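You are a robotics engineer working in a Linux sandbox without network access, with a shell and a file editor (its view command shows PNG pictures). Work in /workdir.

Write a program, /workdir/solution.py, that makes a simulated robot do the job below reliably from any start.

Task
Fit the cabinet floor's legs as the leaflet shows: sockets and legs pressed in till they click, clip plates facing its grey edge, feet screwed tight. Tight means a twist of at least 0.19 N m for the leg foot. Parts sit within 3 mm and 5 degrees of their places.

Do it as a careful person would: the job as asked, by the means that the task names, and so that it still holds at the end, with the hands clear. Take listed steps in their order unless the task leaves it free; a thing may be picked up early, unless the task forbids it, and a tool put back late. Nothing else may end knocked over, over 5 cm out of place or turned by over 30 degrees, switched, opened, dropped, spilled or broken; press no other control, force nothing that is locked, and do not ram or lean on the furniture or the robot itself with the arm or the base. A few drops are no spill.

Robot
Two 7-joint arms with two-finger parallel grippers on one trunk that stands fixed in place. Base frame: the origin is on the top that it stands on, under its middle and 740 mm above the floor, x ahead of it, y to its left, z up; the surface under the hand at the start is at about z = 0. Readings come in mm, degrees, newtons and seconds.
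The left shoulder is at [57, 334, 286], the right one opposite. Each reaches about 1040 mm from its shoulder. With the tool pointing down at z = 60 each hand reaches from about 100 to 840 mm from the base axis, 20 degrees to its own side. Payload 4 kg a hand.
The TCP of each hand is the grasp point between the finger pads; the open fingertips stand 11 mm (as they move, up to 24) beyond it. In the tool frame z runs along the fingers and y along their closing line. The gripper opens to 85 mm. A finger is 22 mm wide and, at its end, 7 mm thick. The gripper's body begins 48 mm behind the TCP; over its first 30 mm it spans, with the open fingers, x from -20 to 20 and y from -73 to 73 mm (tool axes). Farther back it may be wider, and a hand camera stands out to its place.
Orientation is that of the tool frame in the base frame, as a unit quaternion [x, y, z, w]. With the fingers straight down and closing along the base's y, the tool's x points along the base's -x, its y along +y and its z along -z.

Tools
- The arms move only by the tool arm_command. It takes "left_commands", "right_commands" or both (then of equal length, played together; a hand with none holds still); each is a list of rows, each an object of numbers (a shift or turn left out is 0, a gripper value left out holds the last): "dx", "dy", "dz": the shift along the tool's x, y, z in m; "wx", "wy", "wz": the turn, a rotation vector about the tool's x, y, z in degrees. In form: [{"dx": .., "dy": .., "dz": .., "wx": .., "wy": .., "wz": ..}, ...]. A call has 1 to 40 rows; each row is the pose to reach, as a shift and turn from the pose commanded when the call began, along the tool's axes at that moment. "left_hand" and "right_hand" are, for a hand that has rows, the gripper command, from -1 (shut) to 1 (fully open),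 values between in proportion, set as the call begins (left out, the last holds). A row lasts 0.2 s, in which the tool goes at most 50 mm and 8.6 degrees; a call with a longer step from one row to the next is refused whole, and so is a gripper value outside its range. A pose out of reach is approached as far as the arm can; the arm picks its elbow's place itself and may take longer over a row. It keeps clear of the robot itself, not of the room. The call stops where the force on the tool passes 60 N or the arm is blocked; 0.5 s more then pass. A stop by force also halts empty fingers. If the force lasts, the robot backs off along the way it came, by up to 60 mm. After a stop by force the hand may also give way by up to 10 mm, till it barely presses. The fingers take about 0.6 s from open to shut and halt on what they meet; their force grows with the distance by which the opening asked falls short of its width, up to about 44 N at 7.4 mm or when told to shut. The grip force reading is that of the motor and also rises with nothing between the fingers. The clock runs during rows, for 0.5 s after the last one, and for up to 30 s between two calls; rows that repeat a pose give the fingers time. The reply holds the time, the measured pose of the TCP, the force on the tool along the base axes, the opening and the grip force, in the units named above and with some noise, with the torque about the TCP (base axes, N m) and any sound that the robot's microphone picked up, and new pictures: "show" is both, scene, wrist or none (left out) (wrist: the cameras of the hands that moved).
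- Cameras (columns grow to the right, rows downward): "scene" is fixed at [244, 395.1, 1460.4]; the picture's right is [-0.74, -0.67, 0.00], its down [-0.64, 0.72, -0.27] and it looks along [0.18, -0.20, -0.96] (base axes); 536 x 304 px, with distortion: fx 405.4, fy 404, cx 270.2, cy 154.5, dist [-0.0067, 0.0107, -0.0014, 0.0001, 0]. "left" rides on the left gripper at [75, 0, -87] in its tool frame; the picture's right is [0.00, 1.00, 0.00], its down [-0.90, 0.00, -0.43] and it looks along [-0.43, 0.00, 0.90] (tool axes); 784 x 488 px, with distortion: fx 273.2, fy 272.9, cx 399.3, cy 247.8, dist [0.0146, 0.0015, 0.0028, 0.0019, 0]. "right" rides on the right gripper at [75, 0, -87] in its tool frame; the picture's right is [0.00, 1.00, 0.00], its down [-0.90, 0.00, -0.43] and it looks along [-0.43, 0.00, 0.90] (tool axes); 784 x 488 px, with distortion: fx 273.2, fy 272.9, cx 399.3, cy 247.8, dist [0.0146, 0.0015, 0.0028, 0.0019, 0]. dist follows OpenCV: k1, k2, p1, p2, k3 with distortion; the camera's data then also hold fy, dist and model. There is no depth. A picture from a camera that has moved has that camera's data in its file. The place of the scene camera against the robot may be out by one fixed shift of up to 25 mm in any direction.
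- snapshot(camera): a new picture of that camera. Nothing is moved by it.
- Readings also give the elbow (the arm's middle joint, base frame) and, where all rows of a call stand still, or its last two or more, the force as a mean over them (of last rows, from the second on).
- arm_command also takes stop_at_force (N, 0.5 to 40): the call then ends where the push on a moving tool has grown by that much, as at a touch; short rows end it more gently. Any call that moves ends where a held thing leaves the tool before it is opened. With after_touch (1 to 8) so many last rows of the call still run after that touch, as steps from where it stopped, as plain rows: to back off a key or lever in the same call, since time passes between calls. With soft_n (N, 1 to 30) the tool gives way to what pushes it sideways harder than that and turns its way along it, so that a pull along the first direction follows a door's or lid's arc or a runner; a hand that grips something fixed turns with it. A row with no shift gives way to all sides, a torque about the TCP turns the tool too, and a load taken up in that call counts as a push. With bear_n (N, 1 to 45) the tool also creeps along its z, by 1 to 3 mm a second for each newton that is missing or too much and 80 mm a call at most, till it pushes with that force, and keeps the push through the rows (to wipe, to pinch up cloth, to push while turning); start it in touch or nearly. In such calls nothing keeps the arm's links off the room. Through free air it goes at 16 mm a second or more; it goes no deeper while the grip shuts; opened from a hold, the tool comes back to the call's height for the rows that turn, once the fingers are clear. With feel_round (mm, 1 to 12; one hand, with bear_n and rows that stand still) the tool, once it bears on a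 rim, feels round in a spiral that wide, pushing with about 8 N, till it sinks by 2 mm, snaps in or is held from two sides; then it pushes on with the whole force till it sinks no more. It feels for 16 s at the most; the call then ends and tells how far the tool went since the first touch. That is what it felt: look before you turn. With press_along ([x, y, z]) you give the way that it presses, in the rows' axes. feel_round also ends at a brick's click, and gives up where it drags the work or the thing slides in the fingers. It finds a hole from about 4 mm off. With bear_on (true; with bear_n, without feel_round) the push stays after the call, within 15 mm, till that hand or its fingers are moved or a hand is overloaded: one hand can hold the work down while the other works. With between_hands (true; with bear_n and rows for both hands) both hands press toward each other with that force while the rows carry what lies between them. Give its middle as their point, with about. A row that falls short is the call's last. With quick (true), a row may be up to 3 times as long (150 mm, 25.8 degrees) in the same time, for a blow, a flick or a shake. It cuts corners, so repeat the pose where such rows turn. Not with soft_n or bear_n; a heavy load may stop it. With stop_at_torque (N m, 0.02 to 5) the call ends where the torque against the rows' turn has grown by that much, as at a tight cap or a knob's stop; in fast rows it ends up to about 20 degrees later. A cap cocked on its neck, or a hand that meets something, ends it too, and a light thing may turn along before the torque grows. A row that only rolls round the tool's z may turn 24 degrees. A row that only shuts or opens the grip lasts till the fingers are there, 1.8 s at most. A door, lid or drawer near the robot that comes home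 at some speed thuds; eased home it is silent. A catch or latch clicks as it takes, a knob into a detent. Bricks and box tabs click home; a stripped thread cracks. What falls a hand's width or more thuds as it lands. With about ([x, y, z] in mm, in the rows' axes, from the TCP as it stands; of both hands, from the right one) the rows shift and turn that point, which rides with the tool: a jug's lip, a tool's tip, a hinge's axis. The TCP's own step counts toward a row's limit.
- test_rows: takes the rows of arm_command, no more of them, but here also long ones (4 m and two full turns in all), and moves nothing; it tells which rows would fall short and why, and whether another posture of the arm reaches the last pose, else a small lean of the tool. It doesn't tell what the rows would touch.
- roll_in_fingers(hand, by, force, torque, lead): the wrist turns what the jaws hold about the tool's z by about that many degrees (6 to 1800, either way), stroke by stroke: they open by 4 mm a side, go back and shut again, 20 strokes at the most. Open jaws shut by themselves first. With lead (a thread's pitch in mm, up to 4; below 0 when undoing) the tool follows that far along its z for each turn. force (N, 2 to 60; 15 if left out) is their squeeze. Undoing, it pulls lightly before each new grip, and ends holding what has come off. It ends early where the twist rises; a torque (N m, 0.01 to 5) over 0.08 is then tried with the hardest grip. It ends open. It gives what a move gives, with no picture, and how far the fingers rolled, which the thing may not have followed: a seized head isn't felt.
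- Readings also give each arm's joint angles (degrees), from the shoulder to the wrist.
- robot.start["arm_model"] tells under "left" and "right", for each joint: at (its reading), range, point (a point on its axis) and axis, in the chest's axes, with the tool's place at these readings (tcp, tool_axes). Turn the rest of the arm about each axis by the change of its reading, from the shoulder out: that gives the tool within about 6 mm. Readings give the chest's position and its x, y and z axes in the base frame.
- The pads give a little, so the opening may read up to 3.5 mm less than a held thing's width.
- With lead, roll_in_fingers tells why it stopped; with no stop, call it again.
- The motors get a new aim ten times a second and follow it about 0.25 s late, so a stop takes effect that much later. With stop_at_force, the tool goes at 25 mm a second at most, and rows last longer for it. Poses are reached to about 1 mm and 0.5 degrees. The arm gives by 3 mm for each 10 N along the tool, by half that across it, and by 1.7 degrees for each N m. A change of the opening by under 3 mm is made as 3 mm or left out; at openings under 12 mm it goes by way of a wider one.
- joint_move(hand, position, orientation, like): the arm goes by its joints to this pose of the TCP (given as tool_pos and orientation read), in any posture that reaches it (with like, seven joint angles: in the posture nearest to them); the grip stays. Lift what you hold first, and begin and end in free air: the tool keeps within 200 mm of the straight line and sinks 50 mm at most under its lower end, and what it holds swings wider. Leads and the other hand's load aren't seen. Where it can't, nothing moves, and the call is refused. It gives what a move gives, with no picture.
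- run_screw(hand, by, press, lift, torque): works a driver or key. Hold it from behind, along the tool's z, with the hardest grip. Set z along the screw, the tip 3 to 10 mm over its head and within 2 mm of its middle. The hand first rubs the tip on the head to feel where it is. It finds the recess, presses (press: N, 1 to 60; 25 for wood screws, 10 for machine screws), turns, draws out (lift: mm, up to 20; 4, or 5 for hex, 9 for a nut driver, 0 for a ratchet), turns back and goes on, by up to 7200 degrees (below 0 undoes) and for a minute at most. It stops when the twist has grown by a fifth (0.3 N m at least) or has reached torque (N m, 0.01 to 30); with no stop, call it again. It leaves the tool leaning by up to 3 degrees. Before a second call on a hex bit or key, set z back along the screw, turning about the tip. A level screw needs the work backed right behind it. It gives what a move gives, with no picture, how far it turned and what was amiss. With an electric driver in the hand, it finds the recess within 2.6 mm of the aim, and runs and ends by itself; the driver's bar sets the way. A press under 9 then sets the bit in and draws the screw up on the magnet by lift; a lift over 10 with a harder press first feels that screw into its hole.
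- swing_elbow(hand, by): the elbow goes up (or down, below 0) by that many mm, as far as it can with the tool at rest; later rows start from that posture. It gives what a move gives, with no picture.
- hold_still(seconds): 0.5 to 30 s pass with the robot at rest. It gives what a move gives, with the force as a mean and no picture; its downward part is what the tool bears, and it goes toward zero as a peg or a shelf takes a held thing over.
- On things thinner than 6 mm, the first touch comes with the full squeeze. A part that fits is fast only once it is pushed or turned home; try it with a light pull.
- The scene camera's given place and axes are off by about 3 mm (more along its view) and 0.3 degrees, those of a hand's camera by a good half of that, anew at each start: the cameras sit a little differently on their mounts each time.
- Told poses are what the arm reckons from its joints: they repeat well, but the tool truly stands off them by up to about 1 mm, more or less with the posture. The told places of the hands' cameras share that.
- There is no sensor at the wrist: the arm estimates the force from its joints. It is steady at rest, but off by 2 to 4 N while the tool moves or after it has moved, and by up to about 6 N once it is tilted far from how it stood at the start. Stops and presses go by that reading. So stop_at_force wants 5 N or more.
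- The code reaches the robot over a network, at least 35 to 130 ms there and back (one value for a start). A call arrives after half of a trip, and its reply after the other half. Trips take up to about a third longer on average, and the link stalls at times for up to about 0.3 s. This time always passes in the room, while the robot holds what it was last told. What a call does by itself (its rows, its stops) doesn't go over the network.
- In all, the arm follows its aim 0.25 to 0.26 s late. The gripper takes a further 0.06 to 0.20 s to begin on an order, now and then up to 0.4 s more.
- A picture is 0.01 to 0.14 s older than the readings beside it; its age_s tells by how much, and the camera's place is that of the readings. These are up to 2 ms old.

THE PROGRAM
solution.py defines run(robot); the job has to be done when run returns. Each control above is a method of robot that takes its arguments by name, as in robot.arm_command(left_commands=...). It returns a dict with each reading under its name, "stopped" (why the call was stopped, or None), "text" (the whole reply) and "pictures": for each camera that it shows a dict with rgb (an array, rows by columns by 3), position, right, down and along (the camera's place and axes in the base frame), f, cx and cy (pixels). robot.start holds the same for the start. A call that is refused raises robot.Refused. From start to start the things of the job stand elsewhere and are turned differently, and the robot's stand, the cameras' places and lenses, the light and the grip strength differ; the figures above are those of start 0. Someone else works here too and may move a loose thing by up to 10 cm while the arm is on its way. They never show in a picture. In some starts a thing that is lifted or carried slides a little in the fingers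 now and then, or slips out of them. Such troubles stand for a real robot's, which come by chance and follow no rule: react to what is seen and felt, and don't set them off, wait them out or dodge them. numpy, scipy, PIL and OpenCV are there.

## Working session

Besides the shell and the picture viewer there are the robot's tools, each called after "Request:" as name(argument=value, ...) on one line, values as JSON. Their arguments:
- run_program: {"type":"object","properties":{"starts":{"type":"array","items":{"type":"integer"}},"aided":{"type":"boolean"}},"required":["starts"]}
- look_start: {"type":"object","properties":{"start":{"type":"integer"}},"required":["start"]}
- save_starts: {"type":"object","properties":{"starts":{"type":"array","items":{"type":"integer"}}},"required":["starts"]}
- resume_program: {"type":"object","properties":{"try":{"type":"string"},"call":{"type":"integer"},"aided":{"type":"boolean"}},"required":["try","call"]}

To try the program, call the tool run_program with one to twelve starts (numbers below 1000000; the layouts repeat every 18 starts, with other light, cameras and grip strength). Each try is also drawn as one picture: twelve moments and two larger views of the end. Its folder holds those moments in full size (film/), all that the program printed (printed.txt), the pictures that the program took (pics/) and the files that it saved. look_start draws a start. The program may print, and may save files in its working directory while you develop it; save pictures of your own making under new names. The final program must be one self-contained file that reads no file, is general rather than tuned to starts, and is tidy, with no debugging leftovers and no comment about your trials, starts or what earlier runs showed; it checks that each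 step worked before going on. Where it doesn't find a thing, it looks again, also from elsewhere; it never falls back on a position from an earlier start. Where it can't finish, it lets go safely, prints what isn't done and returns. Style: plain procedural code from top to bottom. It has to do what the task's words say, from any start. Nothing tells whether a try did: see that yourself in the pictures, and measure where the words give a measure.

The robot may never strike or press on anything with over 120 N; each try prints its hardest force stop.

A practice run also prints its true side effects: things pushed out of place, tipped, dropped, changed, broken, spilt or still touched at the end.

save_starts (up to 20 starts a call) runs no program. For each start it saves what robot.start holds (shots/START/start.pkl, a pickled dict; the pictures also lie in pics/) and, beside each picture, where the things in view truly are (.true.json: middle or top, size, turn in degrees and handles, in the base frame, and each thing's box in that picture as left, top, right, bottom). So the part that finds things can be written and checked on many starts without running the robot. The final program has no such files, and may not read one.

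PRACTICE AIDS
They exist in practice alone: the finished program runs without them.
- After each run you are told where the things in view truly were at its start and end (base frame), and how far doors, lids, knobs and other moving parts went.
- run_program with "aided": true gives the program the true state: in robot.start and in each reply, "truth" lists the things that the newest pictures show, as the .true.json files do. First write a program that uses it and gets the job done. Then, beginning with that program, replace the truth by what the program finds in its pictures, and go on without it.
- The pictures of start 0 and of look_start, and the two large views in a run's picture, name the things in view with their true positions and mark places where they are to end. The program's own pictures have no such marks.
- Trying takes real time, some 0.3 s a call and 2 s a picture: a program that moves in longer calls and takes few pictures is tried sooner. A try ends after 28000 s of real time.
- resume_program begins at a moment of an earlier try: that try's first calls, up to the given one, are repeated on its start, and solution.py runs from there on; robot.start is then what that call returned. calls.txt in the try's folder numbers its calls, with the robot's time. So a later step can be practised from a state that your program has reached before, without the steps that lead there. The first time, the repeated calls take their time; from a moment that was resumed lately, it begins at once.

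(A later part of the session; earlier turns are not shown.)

```bash
cd /workdir && ls && wc -l src/*.py && cat src/g_task.py
```

```text
dev
pics
runs
shots
solution.py
src
start0
tmp
   56 src/a_head.py
  127 src/b_geom.py
  117 src/c_room.py
  205 src/d_move.py
  365 src/e_see.py
  165 src/f_look.py
  545 src/g_task.py
 1580 total


# ---------------------------------------------------------------- picking up and putting in

def grips(kind, upside_down=False):
    """The ways to hold a part, the best first: how awkward each is, the tool's pose in the part's frame, the width held.

    The fingers always close across the part's axis; the tool leans from that axis.
    """
    width, low, depth = (UPSIDE_DOWN_GRIPS if upside_down else GRIPS)[kind]
    own = shift(0, 0, SHAPES[kind][-1][2]) @ turn(0, 180) if upside_down else np.eye(4)
    holds, ways = [(0, own @ shift(0, 0, low), width)], []
    if kind == "leg":
        holds.append((200, own @ shift(0, 0, 3), width))
    if kind == "clip":
        holds = [(30 * (about % 180 > 0), turn(2, about) @ holds[0][1], width) for about in (0, 180, 25, -25, 155, -155)]
        holds += [(40, shift(PLATE_FACE - CLIP_LENGTH / 2, 0, low) @ turn(2, about), CLIP_LENGTH) for about in (90, -90)]
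    for cost, hold, width in holds:
        for lean in (0, 15, 30, 45, 60, 90, 110, 130):
            rise = depth * abs(np.cos(np.radians(lean))) + 11 * np.sin(np.radians(lean))
            ways += [(cost + 4 * abs(lean - 45 * (kind == "leg")),
                      hold @ shift(0, 0, rise) @ turn(1, 180 + signed) @ shift(0, 0, depth - finger_tip(width)), width)
                     for signed in {lean, -lean}]
    return sorted(ways, key=lambda way: way[0])


def alike(kind, pose, step=15):
    """The poses in which a part fills the same room, with its y level; a clip is the same either face up."""
    upright = abs(pose[2, 2]) > 0.9
    if kind == "clip":
        return np.array([pose] + [pose @ shift(0, 0, SHAPES[kind][0][2]) @ turn(0, 180)] * (not upright))
    return pose @ turn(2, np.arange(0, 360, step if upright else 180))


def nearest_tool(cell, hand, tools):
    """Of these poses, the one turned most like the tool, and by how much it differs."""
    traces = (tools[:, :3, :3] * tool_now(cell, hand)[:3, :3]).sum((1, 2))
    return tools[np.argmax(traces)], np.degrees(np.arccos(np.clip((traces.max() - 1) / 2, -1, 1)))


def approach(tools):
    """For grasping poses, the stacks that lead to them from over the part and lift it."""
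    tools = tools[tools[:, 2, 2] < -0.45]
    stacks = np.stack([tools] * 4, axis=1)
    back = UP - tools[:, :3, 2]
    stacks[:, :3, :3, 3] += np.array([85, 35, 0])[:, None] * (back / length(back)[:, None])[:, None]
    stacks[:, 3, 2, 3] += 75
    return stacks


def place_of(cell, hole, height):
    return cell["board"] @ shift(*HOLES[hole], height)


def stacked_in(cell, hole):
    return [part for part in cell["parts"] if hole is not None and part["hole"] == hole]


def goals_for(cell, kind, holes):
    """Where a part may go, by preference: to a hole, or else onto the board to be taken anew.

    Each goal is a hole or None, the part's poses there, and how high over them to begin. Tightening a
    foot shifts the board a little, so the feet begin nearest to an arm's column, where reach is scarcest.
    """
    meets, _, home = HEIGHTS[kind]
    holes = [hole for hole in holes
             if all(part_distance(part, place_of(cell, hole, meets)[:3, 3]) > 30 for part in loose_parts(cell))]
    holes.sort(key=lambda hole: min(length(place_of(cell, hole, 0)[:3, 3] - arm["points"][0]) for arm in cell["arms"].values()))
    goals = [(hole, alike(kind, place_of(cell, hole, home)), meets - home + 50) for hole in holes]
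    choices = [[goal] for goal in goals] if kind == "foot" else [goals]
    spots = [cell["board"] @ shift(0, y, BOARD_TOP) for y in (0, -45, 45)]
    taken = [middle(part) for part in loose_parts(cell)]
    spots = [spot for spot in spots if not any(30 < length(place - spot[:3, 3]) < 90 for place in taken)]
    for rest in RESTS[kind][:2]:
        poses = [(spot @ turn(2, np.arange(0, 360, 15)))[:, None] @ alike(kind, resting(kind, *rest), 180) for spot in spots]
        choices.append([(None, np.reshape(some, (-1, 4, 4)), 80.0) for some in poses])
    return choices


def plan_put(cell, hand, goals, in_hand, width):
    """The easiest of these goals for a part held so: its cost, the stack, its first joints, the goal."""
    plans, spheres = [(np.inf, None, None, None)], hand_spheres(width + 16)
    swept = np.vstack([spheres, hand_spheres(width + 2)])
    for goal in goals:
        tools, stacked = goal[1] @ np.linalg.inv(in_hand), stacked_in(cell, goal[0])
        tools = tools[tools[:, 2, 2] < -0.45]
        for part in stacked:
            tools = tools[(part_distance(part, carry(tools, swept[:, :3])) > swept[:, 3]).all(1)]
        stacks = np.stack([shift(0, 0, goal[2]) @ tools, tools], axis=1)
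        plans.append(best_posture(cell, hand, stacks, spheres, stacked) + (goal,))
    return min(plans, key=lambda plan: plan[0])


def plan_pick(cell, kind, holes):
    """Choose a part, a hand and a grip that also suit where the part has to go."""
    ways = sorted([(part,) + way for part in loose_parts(cell, kind) for way in grips(kind, part["pose"][2, 2] < -0.9)],
                  key=lambda way: way[1])
    for goals in goals_for(cell, kind, holes):
        best, puts = (np.inf,), {}
        for part, awkward, grip, width in ways:
            for hand in HANDS if best[0] > awkward + 60 else ():
                key = (hand, grip.tobytes())
                if puts.get(key) == np.inf:
                    continue
                stacks = approach(alike(kind, part["pose"]) @ grip)
                cost, _, joints = best_posture(cell, hand, stacks, hand_spheres(width + 16), [part])
                if awkward + cost < best[0]:
                    if key not in puts:
                        puts[key] = plan_put(cell, hand, goals, np.linalg.inv(grip), width)[0]
                    best = min(best, (awkward + cost + puts[key], hand, part, grip, width, joints), key=lambda plan: plan[0])
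        if best[0] < np.inf:
            return best[1:]
    return None


def free_along(cell, hand, stack, skip):
    """Whether the hand has room at these poses, the arm keeping the posture that it has."""
    now = joints_now(cell, hand)
    joints = arm_joints(cell["arms"][hand], stack, now[2] * cell["arms"][hand]["sense"][2],
                        np.sign(now[5] * cell["arms"][hand]["sense"][5]))
    spheres = hand_spheres(cell["now"][hand + "_finger_gap"])
    return np.isfinite(joints).all() and clearance(cell, hand, joints, spheres, skip).min() > -2


def pick_up(cell, hand, part, grip, width, joints):
    """Look at a part from close by, take it and lift it; tells whether it is in the hand."""
    kind = part["kind"]
    if not go_to(cell, hand, joints):
        return False
    set_gap(cell, hand, width + 16)
    part = seen_again(cell, hand, part)
    if part is None:
        return False
    grasp, turned = nearest_tool(cell, hand, alike(kind, part["pose"]) @ grip)
    part["pose"], stacks = grasp @ np.linalg.inv(grip), approach(grasp[None])
    if turned > 15 or len(stacks) == 0 or not free_along(cell, hand, stacks[0], [part]):
        return False
    over, near, _, lifted = stacks[0]
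    if go_straight(cell, hand, shift(*(near[:3, 3] - over[:3, 3]) * 0.3) @ over) and go_straight(
            cell, hand, grasp, 5.0, stop_at_force=10):
        lying = abs(part["pose"][2, 2]) < 0.9
        spread = (1.5, 1.5, 0.6, 0, 0, 2 * (lying or kind == "clip"))
        pose, share = refit_part(cell, take_picture(cell, hand), part, shift(*middle(part)), spread)
        if share > 0.45 and abs(set_gap(cell, hand, 0) - width) < 4.5:
            forget(cell, part)
            part["in_hand"] = gripped(np.linalg.inv(tool_now(cell, hand)) @ pose, grip)
            part["width"], part["misses"], cell["held"][hand] = width, 0, part
            go_straight(cell, hand, lifted)
            return still_held(cell, hand)
        set_gap(cell, hand, width + 16)
    go_straight(cell, hand, over)
    part["range"] = np.inf
    return False


def gripped(in_hand, grip):
    """The closing fingers bring a part midway between them, with its axis along their faces."""
    axis = in_hand[:3, 2]
    flat = axis * [1, 0, 1] / length(axis * [1, 0, 1])
    turned = nudge(np.r_[0, 0, 0, np.degrees(np.cross(axis, flat))]) @ in_hand
    turned[:3, 3] = in_hand[0, 3], np.linalg.inv(grip)[1, 3], in_hand[2, 3]
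    return turned


def give_up_on(cell, part, near):
    """A part is not where it should be, so it has to be looked for, lying any way up."""
    forget(cell, part)
    cell["dropped"].add(part["kind"])
    search_anew(cell, near * [1, 1, 0])


def room_round(cell, part, moves):
    """How much room a loose part would have after each of these moves."""
    points = carry(part["pose"], part_spheres(part["kind"])[:, :3]) + moves[..., None, :]
    fixed = np.vstack([MAST] + [column_spheres(arm) for arm in cell["arms"].values()])
    rooms = [leaflet_distance(cell, points), sphere_distance(fixed, points)]
    rooms += [part_distance(other, points) for other in cell["parts"] if other is not part]
    if points[..., 2].min() < BOARD_TOP:
        rooms.append(board_distance(cell, points))
    return np.min(rooms, axis=(0, -1))


def shove(cell, part):
    """Push a part that cannot be taken to where it has more room or is nearer, with the shut fingertips."""
    place, spheres = middle(part), hand_spheres(0)
    moves = carry(turn(2, np.arange(0, 360, 15)), [60, 0, 0])
    rooms = room_round(cell, part, moves[:, None] * np.linspace(0, 1, 5)[:, None])
    merits = np.minimum(rooms[:, -1], 70) - length(place + moves - cell["board"][:3, 3]) ** 2 / 1500
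    merits += cell["random"].uniform(0, 2 * cell["setbacks"], len(moves)) + 10 * np.minimum(rooms.min(1) - rooms[:, 0], 0)
    tools = np.concatenate([turn(2, bearing) @ turn(1, 180 + tilt) @ turn(2, np.arange(0, 360, 45))
                            for tilt in (0, 25, 50) for bearing in range(0, 360 if tilt else 45, 30)])
    floor = BOARD_TOP * (board_distance(cell, place * [1, 1, 0]) < 0)
    tools[:, :3, 3] = place * [1, 1, 0] - carry(tools, [0, 0, finger_tip(0)])
    tools[:, 2, 3] += floor + 5 - (carry(tools, spheres[:, :3])[..., 2] - spheres[:, 3]).min(1)
    for move in moves[np.argsort(-merits)[:12]]:
        starts = np.stack([shift(*-share * move) @ tools for share in (0.6, 0.8, 1.0, 1.3)], axis=1)
        free = (part_distance(part, carry(starts, spheres[:, :3])) > spheres[:, 3] + 6).all(-1)
        starts = starts[np.arange(len(tools)), np.argmax(free, axis=1)][free.any(1)]
        stacks = np.stack([shift(0, 0, 70) @ starts, starts, shift(*0.5 * move) @ tools[free.any(1)]], axis=1)
        cost, stack, joints, hand = min([best_posture(cell, hand, stacks, spheres, [part]) + (hand,) for hand in HANDS],
                                        key=lambda plan: plan[0])
        if cost < np.inf:
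            set_gap(cell, hand, 0)
            if go_to(cell, hand, joints):
                if go_straight(cell, hand, stack[1], 5.0, stop_at_force=10):
                    go_straight(cell, hand, stack[2], 5.0, stop_at_force=12)
                draw_back(cell, hand, 70)
            give_up_on(cell, part, place)
            return


def take_next(cell, kind, holes):
    """Pick up a part of this kind; one that cannot be taken is looked at again, and then pushed clear."""
    find_missing(cell)
    plan, known = plan_pick(cell, kind, holes), loose_parts(cell, kind)
    if plan is not None and cell["setbacks"] % 6 < 5:
        return pick_up(cell, *plan)
    if not known:
        cell["searches"] += kind in cell["dropped"]
        cell["dropped"].add(kind)
        search_anew(cell, cell["board"][:3, 3])
        return False
    part = known[cell["setbacks"] % len(known)] if plan is None else plan[1]
    hand = look_at(cell, middle(part)[None], np.ones(1), 220)
    seen = part if hand is None else seen_again(cell, hand, part)
    if seen is not None and seen["pose"][:3, 2] @ part["pose"][:3, 2] > 0.95:
        shove(cell, seen)
    return False


def still_held(cell, hand):
    part = cell["held"][hand]
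    if part is not None and cell["now"][hand + "_finger_gap"] < part["width"] - 6:
        print("a %s slipped out of the fingers" % part["kind"])
        cell["held"][hand] = None
        give_up_on(cell, part, tool_now(cell, hand)[:3, 3])
    return cell["held"][hand] is not None


def check_hold(cell, hand, picture):
    """See whether the part has slid or turned in the fingers; the larger the change, the clearer it has to show."""
    part, tool = cell["held"][hand], tool_now(cell, hand)
    held, spin = tool @ part["in_hand"], part["kind"] == "clip"
    frame = tool @ turn(1, np.degrees(np.arctan2(part["in_hand"][0, 2], part["in_hand"][2, 2])))
    fits = [refit_part(cell, picture, dict(part, pose=held), frame, (0.7, 0.3, 0.7, 0, 0.6, spin))]
    for slide in (0 * UP, -9 * UP, -18 * UP, 9 * tool[:3, 2], 18 * tool[:3, 2]):
        slid = dict(part, pose=shift(*slide) @ held)
        pose, share = refit_part(cell, picture, slid, frame, (3.5, 0.3, 3.5, 0, 4, 4 * spin))
        fits.append((pose, share - 0.1 - length(slide) / 200))
    pose, share = max(fits, key=lambda fit: fit[1])
    if share > 0.42:
        part["in_hand"] = np.linalg.inv(tool) @ pose


def lower_face(cell, hand):
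    return (tool_now(cell, hand) @ cell["held"][hand]["in_hand"])[2, 3]


def insert(cell, hand, seat):
    """Lower a part into or onto what takes it, feeling round if it lands on the rim; tells whether it is in."""
    kind = cell["held"][hand]["kind"]
    meets, loose, home = HEIGHTS[kind]
    lowest = home if kind == "clip" else loose

    def lands(force):
        touched = not go_up(cell, hand, lowest - 11 - lower_face(cell, hand), 2.0, stop_at_force=force)
        return still_held(cell, hand) and touched

    if not go_straight(cell, hand, shift(0, 0, meets + 7 - home) @ seat, 5.0, stop_at_force=10):
        return False
    free = push_now(cell, hand)
    if not lands(8):
        return False
    if lower_face(cell, hand) > (meets + loose) / 2:
        send(cell, "arm_command", **{hand + "_commands": [{}, {}]}, bear_n=8, feel_round=5,
             press_along=(-tool_now(cell, hand)[2, :3]).tolist())
        for _ in range(5):
            if push_now(cell, hand) - free > 4:
                go_up(cell, hand, (push_now(cell, hand) - free) / 2.5)
        cell["aim"][hand] = tool_now(cell, hand)
        if not (still_held(cell, hand) and lands(8)):
            return False
    inside = lowest - 5 < lower_face(cell, hand) < min(loose + 6, (meets + loose) / 2)
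    if inside and lower_face(cell, hand) > lowest + 15:
        lands(26)
    return inside


def put_down(cell, hand, holes):
    """Take what the hand holds to one of these holes, else onto the board, else back; tells whether it is in a hole."""
    part = cell["held"][hand]
    kind = part["kind"]
    for goals in goals_for(cell, kind, holes if part["misses"] < 3 else ()) + [[(None, part["pose"][None], 80.0)]]:
        _, _, joints, goal = plan_put(cell, hand, goals, part["in_hand"], part["width"])
        if goal is not None:
            break
    arrived = goal is not None and go_to(cell, hand, joints)
    if not still_held(cell, hand) or not arrived:
        part["misses"] += 1
        return False
    hole, poses, _ = goal
    before, picture = cell["board"], take_picture(cell, hand)
    check_hold(cell, hand, picture)
    if hole is not None and not board_in_place(cell, picture):
        return False
    part["misses"] += 1
    seat, turned = nearest_tool(cell, hand, cell["board"] @ np.linalg.inv(before) @ poses @ np.linalg.inv(part["in_hand"]))
    if turned > 12 or not free_along(cell, hand, seat[None], stacked_in(cell, hole)):
        return False
    cell["heard"], pose = "", seat @ part["in_hand"]
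    if hole is None:
        if go_straight(cell, hand, shift(0, 0, 12) @ seat, 5.0, stop_at_force=10):
            go_up(cell, hand, -26, 2.0, stop_at_force=8)
    elif insert(cell, hand, seat) or not still_held(cell, hand):
        face = (tool_now(cell, hand) @ part["in_hand"])[2, 3]
        pose = place_of(cell, hole, min(HEIGHTS[kind][1:], key=lambda height: abs(height - face)))
    else:
        go_up(cell, hand, 50)
        return False
    cell["held"][hand] = None
    cell["parts"].append({"kind": kind, "pose": pose, "hole": hole, "home": False, "range": np.inf})
    let_go(cell, hand, part["width"])
    return hole is not None


# ---------------------------------------------------------------- pressing and screwing home

def stand_over(cell, part, gap, height, hands=HANDS):
    """Bring a hand upright over a fitted part, with room to go down to that height; gives the hand, or None."""
    hole, upright = part["hole"], turn(2, np.arange(0, 360, 15)) @ turn(1, 180)
    top = max(fitted["pose"][2, 3] + SHAPES[fitted["kind"]][-1][2] for fitted in stacked_in(cell, hole))
    for over in (top + 55, top + 38):
        stacks = np.stack([place_of(cell, hole, z) @ upright for z in (over, height)], axis=1)
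        plans = [best_posture(cell, hand, stacks, hand_spheres(gap), stacked_in(cell, hole)) + (hand,) for hand in hands]
        cost, _, joints, hand = min(plans, key=lambda plan: plan[0])
        if cost < np.inf:
            break
    if cost == np.inf or not go_to(cell, hand, joints) or not board_in_place(cell, take_picture(cell, hand)):
        return None
    set_gap(cell, hand, gap)
    return hand if go_straight(cell, hand, nearest_tool(cell, hand, place_of(cell, hole, over - 8) @ upright)[0]) else None


def proud(cell, hand, kind):
    """How far the fingertips are above the top that this part has when it is home."""
    return tool_now(cell, hand)[2, 3] - finger_tip(PRESS_GAPS[kind]) - HEIGHTS[kind][2] - SHAPES[kind][-1][2]


def grip_fitted(cell, part):
    """Shut a hand's fingers on a part in its seat; gives that hand, its grip and the width held, or None."""
    goals = [(part["hole"], alike(part["kind"], part["pose"]), 100.0)]
    for _, grip, width in grips(part["kind"]):
        for hand in HANDS:
            _, stack, joints, goal = plan_put(cell, hand, goals, np.linalg.inv(grip), width)
            if goal is not None and go_to(cell, hand, joints):
                set_gap(cell, hand, width + 26)
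                if go_straight(cell, hand, stack[1], 5.0, stop_at_force=10) and abs(set_gap(cell, hand, width - 8) - width) < 4.5:
                    return hand, grip, width
                let_go(cell, hand, width)
                return None
    return None


def take_out(cell, part):
    """Lift a part that stands askew off its seat; it is to be laid down and taken anew."""
    hold = grip_fitted(cell, part)
    if hold is None:
        return
    hand, grip, width = hold
    if go_up(cell, hand, 70, 5.0, stop_at_force=25):
        forget(cell, part)
        cell["held"][hand] = dict(part, hole=None, in_hand=np.linalg.inv(grip), width=width, misses=3)
    else:
        let_go(cell, hand, width)


def feel_top(cell, hand, part):
    """Set the fingertips on the part under them; tells whether it is there, and in its seat."""
    kind = part["kind"]
    _, loose, home = HEIGHTS[kind]
    touched = not go_up(cell, hand, -proud(cell, hand, kind) - 10, 3.0, stop_at_force=8)
    above = proud(cell, hand, kind)
    if touched and -5 < above < loose - home + 5:
        return True
    draw_back(cell, hand, 90)
    if touched and above > 0:
        part["pose"] = place_of(cell, part["hole"], home + above)
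        take_out(cell, part)
    else:
        give_up_on(cell, part, middle(part))
    return False


def press_home(cell, part):
    """Press a part with the fingertips till it clicks, or a clip till it sits on the socket."""
    kind = part["kind"]
    if kind != "clip" and "snap" in cell["heard"]:
        return True
    hand = stand_over(cell, part, PRESS_GAPS[kind], HEIGHTS[kind][2] + SHAPES[kind][-1][2] + finger_tip(PRESS_GAPS[kind]))
    if hand is None:
        return False
    free, pressed = push_now(cell, hand), False
    if not feel_top(cell, hand, part):
        return False
    for _ in range(30):
        push = push_now(cell, hand) - free
        pressed = proud(cell, hand, kind) < 1.5 and push > 25 if kind == "clip" else "snap" in cell["heard"]
        if pressed or push > 53 or not go_up(cell, hand, -np.clip((55 - push) / 3, 1.5, 6.0), 3.0, rest=1):
            break
    draw_back(cell, hand, 85 if kind == "clip" else 50)
    return pressed


def face_front(cell, part):
    """See whether a fitted clip's plate faces the grey edge; if it does not, turn the clip on its leg."""
    hole, home = part["hole"], HEIGHTS["clip"][2]
    ahead = carry(place_of(cell, hole, 0), grid([40, 70], [-30, 0, 30], 0).reshape(-1, 3))
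    part["pose"] = place_of(cell, hole, home)
    hand = look_at(cell, ahead, np.ones(len(ahead)), 170) or look_at(cell, ahead, np.ones(len(ahead)), 220)
    picture = None if hand is None else take_picture(cell, hand)
    if picture is None or not board_in_place(cell, picture):
        return False
    place = place_of(cell, hole, home)
    fits = [refit_part(cell, picture, dict(part, pose=place @ turn(2, off)), place, (0.4, 0.4, 0.6, 0, 0, 5))
            for off in (0, -15, 15)]
    pose = max(fits, key=lambda fit: fit[1])[0]
    askew = abs(wrap(heading(pose[:, 0]) - heading(place[:, 0])))
    hold = None if askew < 3 else grip_fitted(cell, dict(part, pose=pose))
    if hold is None:
        return askew < 4.5
    hand, grip, width = hold
    go_straight(cell, hand, place @ grip, 5.0, rest=2)
    let_go(cell, hand, width)
    return False


def screwing_room(cell, hand, part):
    """The least room for an arm as it turns a foot, its elbow swinging to either side."""
    tools = place_of(cell, part["hole"], HEIGHTS["foot"][2]) @ turn(2, np.arange(0, 360, 30)) @ grips("foot")[0][1]
    joints = np.vstack([arm_joints(cell["arms"][hand], tools, swivel, 1) for swivel in (-60, 0, 60)])
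    if not (joint_room(cell["arms"][hand], joints * [1, 1, 1, 1, 1, 1, 0]) > 3).all():
        return -np.inf
    return clearance(cell, hand, joints, hand_spheres(70), stacked_in(cell, part["hole"])).min()


def screw_home(cell, part):
    """Run a foot down its thread till the twist rises, and feel that it is down."""
    _, grip, width = grips("foot")[0]
    rooms = {hand: min(screwing_room(cell, hand, part), 25) for hand in HANDS}
    height = part["pose"][2, 3] + grip[2, 3]
    hand = stand_over(cell, part, width + 16, height, [hand for hand in HANDS if rooms[hand] == max(rooms.values())])
    if hand is None:
        return False
    stopped = None
    if (go_up(cell, hand, height - tool_now(cell, hand)[2, 3], 5.0, stop_at_force=10)
            and abs(set_gap(cell, hand, width - 8) - width) < 4.5):
        for _ in range(4):
            stopped = stopped or send(cell, "roll_in_fingers", hand=hand, by=1300, force=20, torque=TWIST, lead=PITCH)["stopped"]
        cell["aim"][hand] = tool_now(cell, hand)
    set_gap(cell, hand, width + 16)
    draw_back(cell, hand, 40)
    set_gap(cell, hand, PRESS_GAPS["foot"])
    if not feel_top(cell, hand, part):
        return False
    above = proud(cell, hand, "foot")
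    part["pose"] = place_of(cell, part["hole"], HEIGHTS["foot"][2] + max(above, 0))
    draw_back(cell, hand, 50)
    return "twist" in str(stopped) and above < 2


# ---------------------------------------------------------------- the job

def make_fast(cell, part):
    if part["kind"] == "foot":
        return screw_home(cell, part)
    return press_home(cell, part) and (part["kind"] != "clip" or face_front(cell, part))


def fit_all(cell, kind):
    """One of the leaflet's steps; gives the holes at which it is not done."""
    while True:
        placed = [part for part in cell["parts"] if part["kind"] == kind and part["hole"] is not None]
        loose = [part for part in placed if not part["home"]]
        holes = [hole for hole in PLACES[kind] if hole not in [part["hole"] for part in placed]]
        holding = [hand for hand in HANDS if cell["held"][hand] is not None]
        cell["rounds"] += 1
        if not (holes or loose) or cell["setbacks"] > 18 or cell["rounds"] > 180:
            return holes + [part["hole"] for part in loose]
        if loose:
            part = loose[0]
            done = part["home"] = make_fast(cell, part)
            if done:
                part["pose"] = place_of(cell, part["hole"], HEIGHTS[kind][2])
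                cell["setbacks"] = cell["searches"] = 0
        elif holding:
            done = put_down(cell, holding[0], holes)
        else:
            done = take_next(cell, kind, holes)
        cell["setbacks"] += not done


def begin(robot):
    start = robot.start
    cell = {"robot": robot, "now": dict(start), "heard": "", "random": np.random.default_rng(0), "busy": None,
            "arms": {hand: arm_geometry(start, hand) for hand in HANDS}, "held": dict.fromkeys(HANDS),
            "mount": {name: np.eye(4) for name in HANDS + ("scene",)}, "cameras": {}, "aim": {}, "rest": {},
            "board": None, "leaflet": None, "parts": [], "dropped": set(),
            "setbacks": 0, "searches": 0, "rounds": 0, "located": None}
    for hand in HANDS:
        camera, tool = camera_of(start["pictures"][hand]), tool_now(cell, hand)
        cell["cameras"][hand], cell["aim"][hand] = dict(camera, pose=np.linalg.inv(tool) @ camera["pose"]), tool
        go_up(cell, hand, max(LEAFLET_RISE + 95 - tool[2, 3], 1))
        cell["rest"][hand] = joints_now(cell, hand)
    return cell


def do_job(cell):
    for kind in PLACES:
        undone = fit_all(cell, kind)
        if undone:
            print("not done: the %s at %d of the holes, and the leaflet's later steps" % (kind, len(undone)))
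            break
    else:
        print("done: sockets, legs, clips and feet are fitted")
    for side in HANDS:
        for _ in range(3):
            if cell["held"][side] is not None:
                put_down(cell, side, ())
    if cell["busy"] is not None:
        go_to(cell, cell["busy"], rest_posture(cell, cell["busy"]))


def run(robot):
    cell = begin(robot)
    hand, picture = locate_board(cell)
    if hand is None:
        print("not done: the board or the leaflet was not found, so nothing is fitted")
        return
    search_anew(cell, cell["board"][:3, 3])
    note_parts(cell, picture, picture["pose"][:3, 3], 560)
    for side in (hand, HANDS[hand == "left"]):
        fold_away(cell, side)
    for side in HANDS:
        calibrate(cell, side)
    do_job(cell)
```

```bash
cd /workdir && cat src/a_head.py src/b_geom.py src/c_room.py
```

```text
"""Fit the cabinet floor's sockets, legs, toe kick clips and feet, in the leaflet's order.

Lengths are in mm, angles in degrees; a pose is a 4 x 4 matrix in the base frame.
A part's own frame has its origin in the middle of its lower face and z along its axis, as it
stands when fitted; a clip's x points to its plate. The board's x points to its grey edge.
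"""
import cv2
import numpy as np
from scipy.spatial.transform import Rotation

HANDS = ("left", "right")
UP = np.array([0.0, 0.0, 1.0])

# The parts as stacks of cylinders: radius, lower end, upper end.
SHAPES = {
    "socket": [(16.8, 0.0, 9.3), (28.0, 9.3, 12.8), (21.0, 12.8, 36.5)],
    "leg": [(16.0, 0.0, 58.0), (13.8, 58.0, 79.5), (12.8, 79.5, 84.5)],
    "clip": [(21.0, 0.0, 18.0)],
    "foot": [(19.8, 0.0, 32.0), (27.0, 32.0, 40.6)],
}
BORES = {"socket": 17.5, "clip": 16.6}
CLIP_LENGTH, PLATE_FACE, PLATE_THICKNESS, PLATE_WIDTH, NECK_WIDTH = 57.0, 36.0, 4.0, 40.0, 12.0
BOARD_TOP, GREY_EDGE, HOLE_RADIUS = 20.0, 6.0, 17.7
BOARD_X, BOARD_Y = (-108.0, 120.0), (-185.0, 185.0)
HOLES = np.array([[65.0, -135.0], [65.0, 135.0], [-65.0, -135.0], [-65.0, 135.0]])
LEAFLET_WIDTH, LEAFLET_RISE, LEAFLET_RUN, LEAFLET_DEPTH = 420.0, 265.0, 135.0, 193.0

# The leaflet's steps: how many of each part, and to which holes they go.
PLACES = {"socket": (0, 1, 2, 3), "leg": (0, 1, 2, 3), "clip": (0, 1), "foot": (0, 1, 2, 3)}
# Height of a part's lower face: as it meets what takes it, loosely in, and home.
HEIGHTS = {"socket": (20.0, 12.0, 11.0), "leg": (47.5, 26.0, 25.0), "clip": (109.5, 80.0, 47.0), "foot": (109.5, 92.0, 83.0)}
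# A grip: the width held, the height that the fingertips keep, and how far they reach past the part's axis.
GRIPS = {"socket": (41.0, 17.0, 12.0), "leg": (32.0, 28.0, 6.5), "clip": (42.0, 4.0, 12.0), "foot": (53.0, 24.0, 12.0)}
UPSIDE_DOWN_GRIPS = {"socket": (55.0, 12.0, 12.0), "leg": (32.0, 28.0, 6.5), "foot": (40.0, 16.0, 12.0)}
# The opening at which the fingertips stand on a part's top.
PRESS_GAPS = {"socket": 30.0, "leg": 0.0, "clip": 36.0, "foot": 0.0}
PITCH, TWIST = 3.0, 0.35

# How a part may lie, as the tilt of its axis and its spin about it; the first way is the usual one.
RESTS = {"socket": [(0, 0), (106, 0), (180, 0)], "leg": [(90, 0), (0, 0), (180, 0)],
         "clip": [(0, 0), (90, 88.5), (90, 0)], "foot": [(0, 0), (78, 0), (180, 0)]}

# Colours are logarithms, taken against the table's: lightness, blue over yellow, red over green.
COLOUR_AXES = np.float32([[1 / 3, -0.5, 1], [1 / 3, -0.5, -1], [1 / 3, 1, 0]])
BOARD_TINT = np.array([0.3, -0.18, 0.1])
LIGHTNESS = {"socket": (-9.0, -1.3, -0.4), "leg": (-0.7, 0.05, 0.7), "clip": (-0.25, 0.3, 9.0),
             "foot": (-1.9, -0.65, 0.1)}

# The robot as spheres: x, y, z, radius.
HAND_BODY = np.array([
    [0, -20, -72, 24], [0, 20, -72, 24], [0, 0, -112, 40], [0, 0, -145, 40], [0, 0, -185, 40],
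    [0, 0, -225, 41], [0, 0, -265, 44], [83, -9, -99, 21], [83, 9, -99, 21], [55, 0, -117, 16],
    [-41, 0, -94, 22], [-41, 0, -110, 22], [62, -27, -152, 22], [62, 27, -152, 22],
    [66, 0, -152, 22]], float)
MAST = np.array([[0, 0, 15, 58], [0, 0, 55, 52], [42, 0, 92, 30], [-60, 0, 95, 40], [-110, 0, 100, 40]]
                + [[-10 - 0.23 * s, 0, 105 + s, 30] for s in range(0, 900, 30)], float)


# ---------------------------------------------------------------- poses

def turn(axis, angle):
    """Poses turned about axis 0, 1 or 2; the angle may be an array."""
    a = np.radians(angle)
    pose = np.tile(np.eye(4), np.shape(a) + (1, 1))
    i, j = (axis + 1) % 3, (axis + 2) % 3
    pose[..., i, i] = pose[..., j, j] = np.cos(a)
    pose[..., j, i] = np.sin(a)
    pose[..., i, j] = -np.sin(a)
    return pose


def shift(x=0.0, y=0.0, z=0.0):
    pose = np.eye(4)
    pose[:3, 3] = x, y, z
    return pose


def nudge(values):
    """The pose of a shift and a rotation vector."""
    pose = shift(*values[:3])
    pose[:3, :3] = Rotation.from_rotvec(values[3:], degrees=True).as_matrix()
    return pose


def carry(pose, points):
    """Points of a frame, given in the frame outside it; poses may be stacked."""
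    return np.asarray(points, float) @ np.swapaxes(pose[..., :3, :3], -1, -2) + (
        pose[..., :3, 3] if np.ndim(points) == 1 else pose[..., None, :3, 3])


def wrap(angle):
    return (angle + 180.0) % 360.0 - 180.0


def heading(vector):
    return np.degrees(np.arctan2(vector[..., 1], vector[..., 0]))


def length(vectors):
    return np.linalg.norm(vectors, axis=-1)


def grid(xs, ys, z):
    return np.stack(np.meshgrid(xs, ys, [z], indexing="ij"), axis=-1)[:, :, 0].astype(float)


def middle(part):
    return carry(part["pose"], [0, 0, SHAPES[part["kind"]][-1][2] / 2])


def cylinders(kind):
    """A part's bulk: x, y, radius, lower and upper end of each cylinder."""
    pieces = [(0.0, 0.0) + piece for piece in SHAPES[kind]]
    if kind == "clip":
        ends = SHAPES[kind][0][1:]
        pieces += [(x, 0.0, NECK_WIDTH / 2) + ends for x in (23.0, 29.5)]
        pieces += [(PLATE_FACE - PLATE_THICKNESS / 2, y, 2.1) + ends for y in np.linspace(-18, 18, 11)]
    return np.array(pieces)


def resting(kind, tilt, spin):
    """A part's pose as it rests on a level face, with its middle over the origin."""
    pose = turn(1, tilt) @ turn(2, spin) @ shift(0, 0, -SHAPES[kind][-1][2] / 2)
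    lowest = min(carry(pose, [x, y, z])[2] - r * length(pose[2, :2]) for x, y, r, *ends in cylinders(kind) for z in ends)
    return shift(0, 0, -lowest) @ pose


# ---------------------------------------------------------------- the arms' kinematics

def arm_geometry(start, hand):
    """The arm stretched straight up: its links, the senses of its joints and their ranges."""
    model = start["arm_model"][hand]
    pose, points, axes = shift(*start["chest position"]), [], []
    for angle, point, axis in zip(model["at"], model["point"], model["axis"]):
        points.append(carry(pose, point))
        axes.append(pose[:3, :3] @ axis)
        pose = pose @ nudge(np.r_[point, -angle * np.array(axis) / length(axis)]) @ shift(*-np.array(point))
    points = np.array(points + [carry(pose, model["tcp"])])
    return {"points": points, "sense": np.sign(np.sum(axes, axis=1)), "range": np.array(model["range"], float)}


def arm_frames(arm, joints):
    """For rows of joint angles: the tool's poses and the places of the seven joints."""
    joints = np.atleast_2d(joints) * arm["sense"]
    pose, places = np.tile(shift(*arm["points"][0]), (len(joints), 1, 1)), []
    for i, link in enumerate(np.diff(arm["points"], axis=0)):
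        places.append(pose[:, :3, 3])
        pose = pose @ turn(1 if i % 2 else 2, joints[:, i]) @ shift(*link)
    return pose @ turn(2, 180.0), np.stack(places, axis=1)


def arm_joints(arm, poses, swivel, flip):
    """Joint angles for tool poses, given the third joint and the wrist's side; NaN out of reach."""
    p = arm["points"]
    upper, fore, hand = p[3, 2] - p[1, 2], p[5, 2] - p[3, 2], p[7, 2] - p[5, 2]
    inner, outer = p[2, 1] - p[0, 1], p[6, 1] - p[2, 1]
    d = poses[:, :3, 3] - hand * poses[:, :3, 2] - [p[0, 0], p[0, 1], p[1, 2]]
    a3 = np.radians(swivel) + np.zeros(len(poses))
    s3, c3 = np.sin(a3), np.cos(a3)
    rest = (d ** 2).sum(1) - upper ** 2 - fore ** 2 - inner ** 2 - outer ** 2 - 2 * inner * outer * c3
    with np.errstate(invalid="ignore"):
        a4 = np.arctan2(inner * s3, upper) + np.arccos(rest / (2 * fore * np.hypot(upper, inner * s3)))
        out = fore * np.sin(a4)
        wx, wy, wz = out * c3 - outer * s3, out * s3 + outer * c3 + inner, upper + fore * np.cos(a4)
        a2 = np.arccos(d[:, 2] / np.hypot(wx, wz)) - np.arctan2(wx, wz)
    a1 = np.arctan2(d[:, 1], d[:, 0]) - np.arctan2(wy, wx * np.cos(a2) + wz * np.sin(a2))
    a = np.degrees([a1, a2, a3, a4])
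    forearm = turn(2, a[0]) @ turn(1, a[1]) @ turn(2, a[2]) @ turn(1, a[3])
    m = np.swapaxes(forearm, 1, 2) @ poses @ turn(2, 180.0)
    wrist = np.degrees([np.arctan2(flip * m[:, 1, 2], flip * m[:, 0, 2]), flip * np.arccos(np.clip(m[:, 2, 2], -1, 1)),
                        np.arctan2(flip * m[:, 2, 1], -flip * m[:, 2, 0])])
    return wrap(np.vstack([a, wrist]).T * arm["sense"])


def joint_room(arm, joints):
    """How far the nearest joint is from the end of its range (negative out of reach)."""
    room = np.minimum(joints - arm["range"][:, 0], arm["range"][:, 1] - joints).min(-1)
    return np.nan_to_num(room, nan=-1.0)


def wrist_room(joints):
    """How far the wrist is from its singular posture: stretched, with its bend across the elbow's."""
    return np.hypot(np.abs(joints[..., 4]) - 90, joints[..., 5])


# ---------------------------------------------------------------- room to move

def finger_tip(gap):
    """How far the fingertips stand beyond the TCP at this opening."""
    return np.sqrt(57.5 ** 2 - (gap / 2 - 5.7) ** 2) - 33.0


def hand_spheres(gap):
    """The hand in the tool's frame."""
    side, tip = gap / 2, finger_tip(gap)
    finger = [(7.3, 3.7, 3.7, 3.7), (0, 3.7, 3.7, 3.7), (4.5, 7.2, 13, 7.2), (4.5, 7.2, 24, 7.2), (5, 8, 35, 8),
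              (7, 18, 47, 8), (7, 27, 52, 7), (12, 7, 46, 8)]
    spheres = [(x, side + y, tip - back, r) for x, y, back, r in finger]
    for share in (0.3, 0.6, 0.95):
        spheres.append((5, side + 27 + share * (36 - side), tip - 52 - share * (46 - 0.25 * (85 - gap) + tip - 11), 9))
        spheres.append((12, side + 7 + share * (6 - side), tip - 46 - share * (tip + 31), 8))
    mirrors = [(x, y, 1, 1) for x in (-1, 1) for y in (-1, 1)]
    return np.vstack([(np.array(spheres)[:, None] * mirrors).reshape(-1, 4), HAND_BODY])


def arm_spheres(places):
    """Upper arm and forearm, from the shoulder to the wrist, for rows of joint places."""
    share = np.linspace(0, 1, 7)[None, :, None]
    upper = places[:, 1:2] + share * (places[:, 3:4] - places[:, 1:2])
    fore = places[:, 3:4] + share[:, 1:] * (places[:, 5:6] - places[:, 3:4])
    radii = np.array([64, 60, 52, 50, 52, 60, 64, 58, 50, 46, 46, 50, 54.0])
    return np.concatenate([upper, fore], axis=1), radii


def column_spheres(arm):
    return np.array([[*arm["points"][0, :2], z, 52.0 + z / 40] for z in range(15, 260, 30)])


def robot_spheres(cell, hand, joints):
    """An arm with its column and its hand, at these joint angles."""
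    arm = cell["arms"][hand]
    tool, places = arm_frames(arm, joints)
    centres, radii = arm_spheres(places)
    own = hand_spheres(cell["now"][hand + "_finger_gap"])
    return np.vstack([column_spheres(arm), np.c_[centres[0], radii], np.c_[carry(tool[0], own[:, :3]), own[:, 3]]])


def part_spheres(kind):
    """A part in its own frame, as rings of small spheres round its cylinders' ends and middles."""
    rings = [(x + (r - 4) * np.cos(a), y + (r - 4) * np.sin(a), z, 4.0) for x, y, r, low, high in cylinders(kind)
             for z in np.unique(np.clip(np.linspace(low + 4, high - 4, 1 + int((high - low) / 14)), 4, None))
             for a in (np.arange(8) * np.pi / 4 if r > 6 else [0.0])]
    return np.array(rings)


def outside(*excess):
    """Distance from a box or a cylinder, given how far a point is beyond each of its sides."""
    excess = np.array(excess)
    return np.sqrt((np.maximum(excess, 0) ** 2).sum(0)) + np.minimum(excess.max(0), 0)


def part_distance(part, points):
    p = carry(np.linalg.inv(part["pose"]), points)
    return np.min([outside(np.hypot(p[..., 0] - x, p[..., 1] - y) - r, np.maximum(low - p[..., 2], p[..., 2] - high))
                   for x, y, r, low, high in cylinders(part["kind"])], axis=0)


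def board_distance(cell, points):
    p = carry(np.linalg.inv(cell["board"]), points)
    return outside(np.maximum(BOARD_X[0] - p[..., 0], p[..., 0] - BOARD_X[1]), np.abs(p[..., 1]) - BOARD_Y[1],
                   p[..., 2] - BOARD_TOP)


def leaflet_distance(cell, points):
    """The leaflet stands as a wedge; its frame lies in the middle of its lower edge, x to the front."""
    p = carry(np.linalg.inv(cell["leaflet"]), points)
    face = (p[..., 0] * LEAFLET_RISE + p[..., 2] * LEAFLET_RUN) / np.hypot(LEAFLET_RISE, LEAFLET_RUN)
    section = np.max([face, p[..., 2] - LEAFLET_RISE, -LEAFLET_DEPTH - p[..., 0]], axis=0)
    return outside(section, np.abs(p[..., 1]) - LEAFLET_WIDTH / 2)


def wall_distance(cell, points):
    """Behind the board, only what the leaflet and the robot itself take up is known to be free."""
    to_board = np.linalg.inv(cell["board"])
    taken = [carry(to_board, arm["points"][0])[0] - 100 for arm in cell["arms"].values()]
    taken.append(carry(to_board @ cell["leaflet"], [-LEAFLET_DEPTH - 20, 0, 0])[0])
    return carry(to_board, points)[..., 0] - min(taken)


def sphere_distance(spheres, points):
    squares = (points ** 2).sum(-1)[..., None] - 2 * points @ spheres[:, :3].T + (spheres[:, :3] ** 2).sum(-1)
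    return (np.sqrt(np.maximum(squares, 0)) - spheres[:, 3]).min(-1)


def clearance(cell, hand, joints, spheres, skip=(), floor=0.0):
    """For rows of joint angles, the least room round the arm and the spheres that ride with its tool.

    The other arm is taken to be at its rest. What is known less well counts as nearer, the table and
    the board as farther. Till the leaflet is found, all up to its height counts as taken.
    """
    arm, other = cell["arms"][hand], HANDS[hand == "left"]
    tool, places = arm_frames(arm, joints)
    links, link_radii = arm_spheres(places)
    riding, radii = carry(tool, spheres[:, :3]), spheres[:, 3]
    points, sizes = np.concatenate([links[:, 2:], riding], axis=1), np.r_[link_radii[2:], radii]
    fixed = np.vstack([MAST, robot_spheres(cell, other, cell["rest"][other])])
    room = np.minimum(sphere_distance(fixed, points) - 10 - sizes, 4 * (points[..., 2] - floor - sizes))
    if cell["leaflet"] is None:
        room = np.minimum(room, points[..., 2] - LEAFLET_RISE - sizes)
    else:
        room = np.min([room, leaflet_distance(cell, points) - 8 - sizes, wall_distance(cell, points) - sizes,
                       4 * (board_distance(cell, points) - sizes)], axis=0)
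    low, sizes = points[..., 2] - sizes < 190, np.broadcast_to(sizes, room.shape)
    for part in cell["parts"]:
        near = low & (length(points[..., :2] - part["pose"][:2, 3]) < sizes + 130)
        if near.any() and not any(part is skipped for skipped in skip):
            room[near] = np.minimum(room[near], part_distance(part, points[near]) - sizes[near])
    own = np.minimum(sphere_distance(column_spheres(arm), riding),
                     (length(riding[:, :, None] - links[:, None, :5]) - link_radii[:5]).min(-1)) - 10
    return np.minimum(room.min(1), (own - radii).min(1))
```

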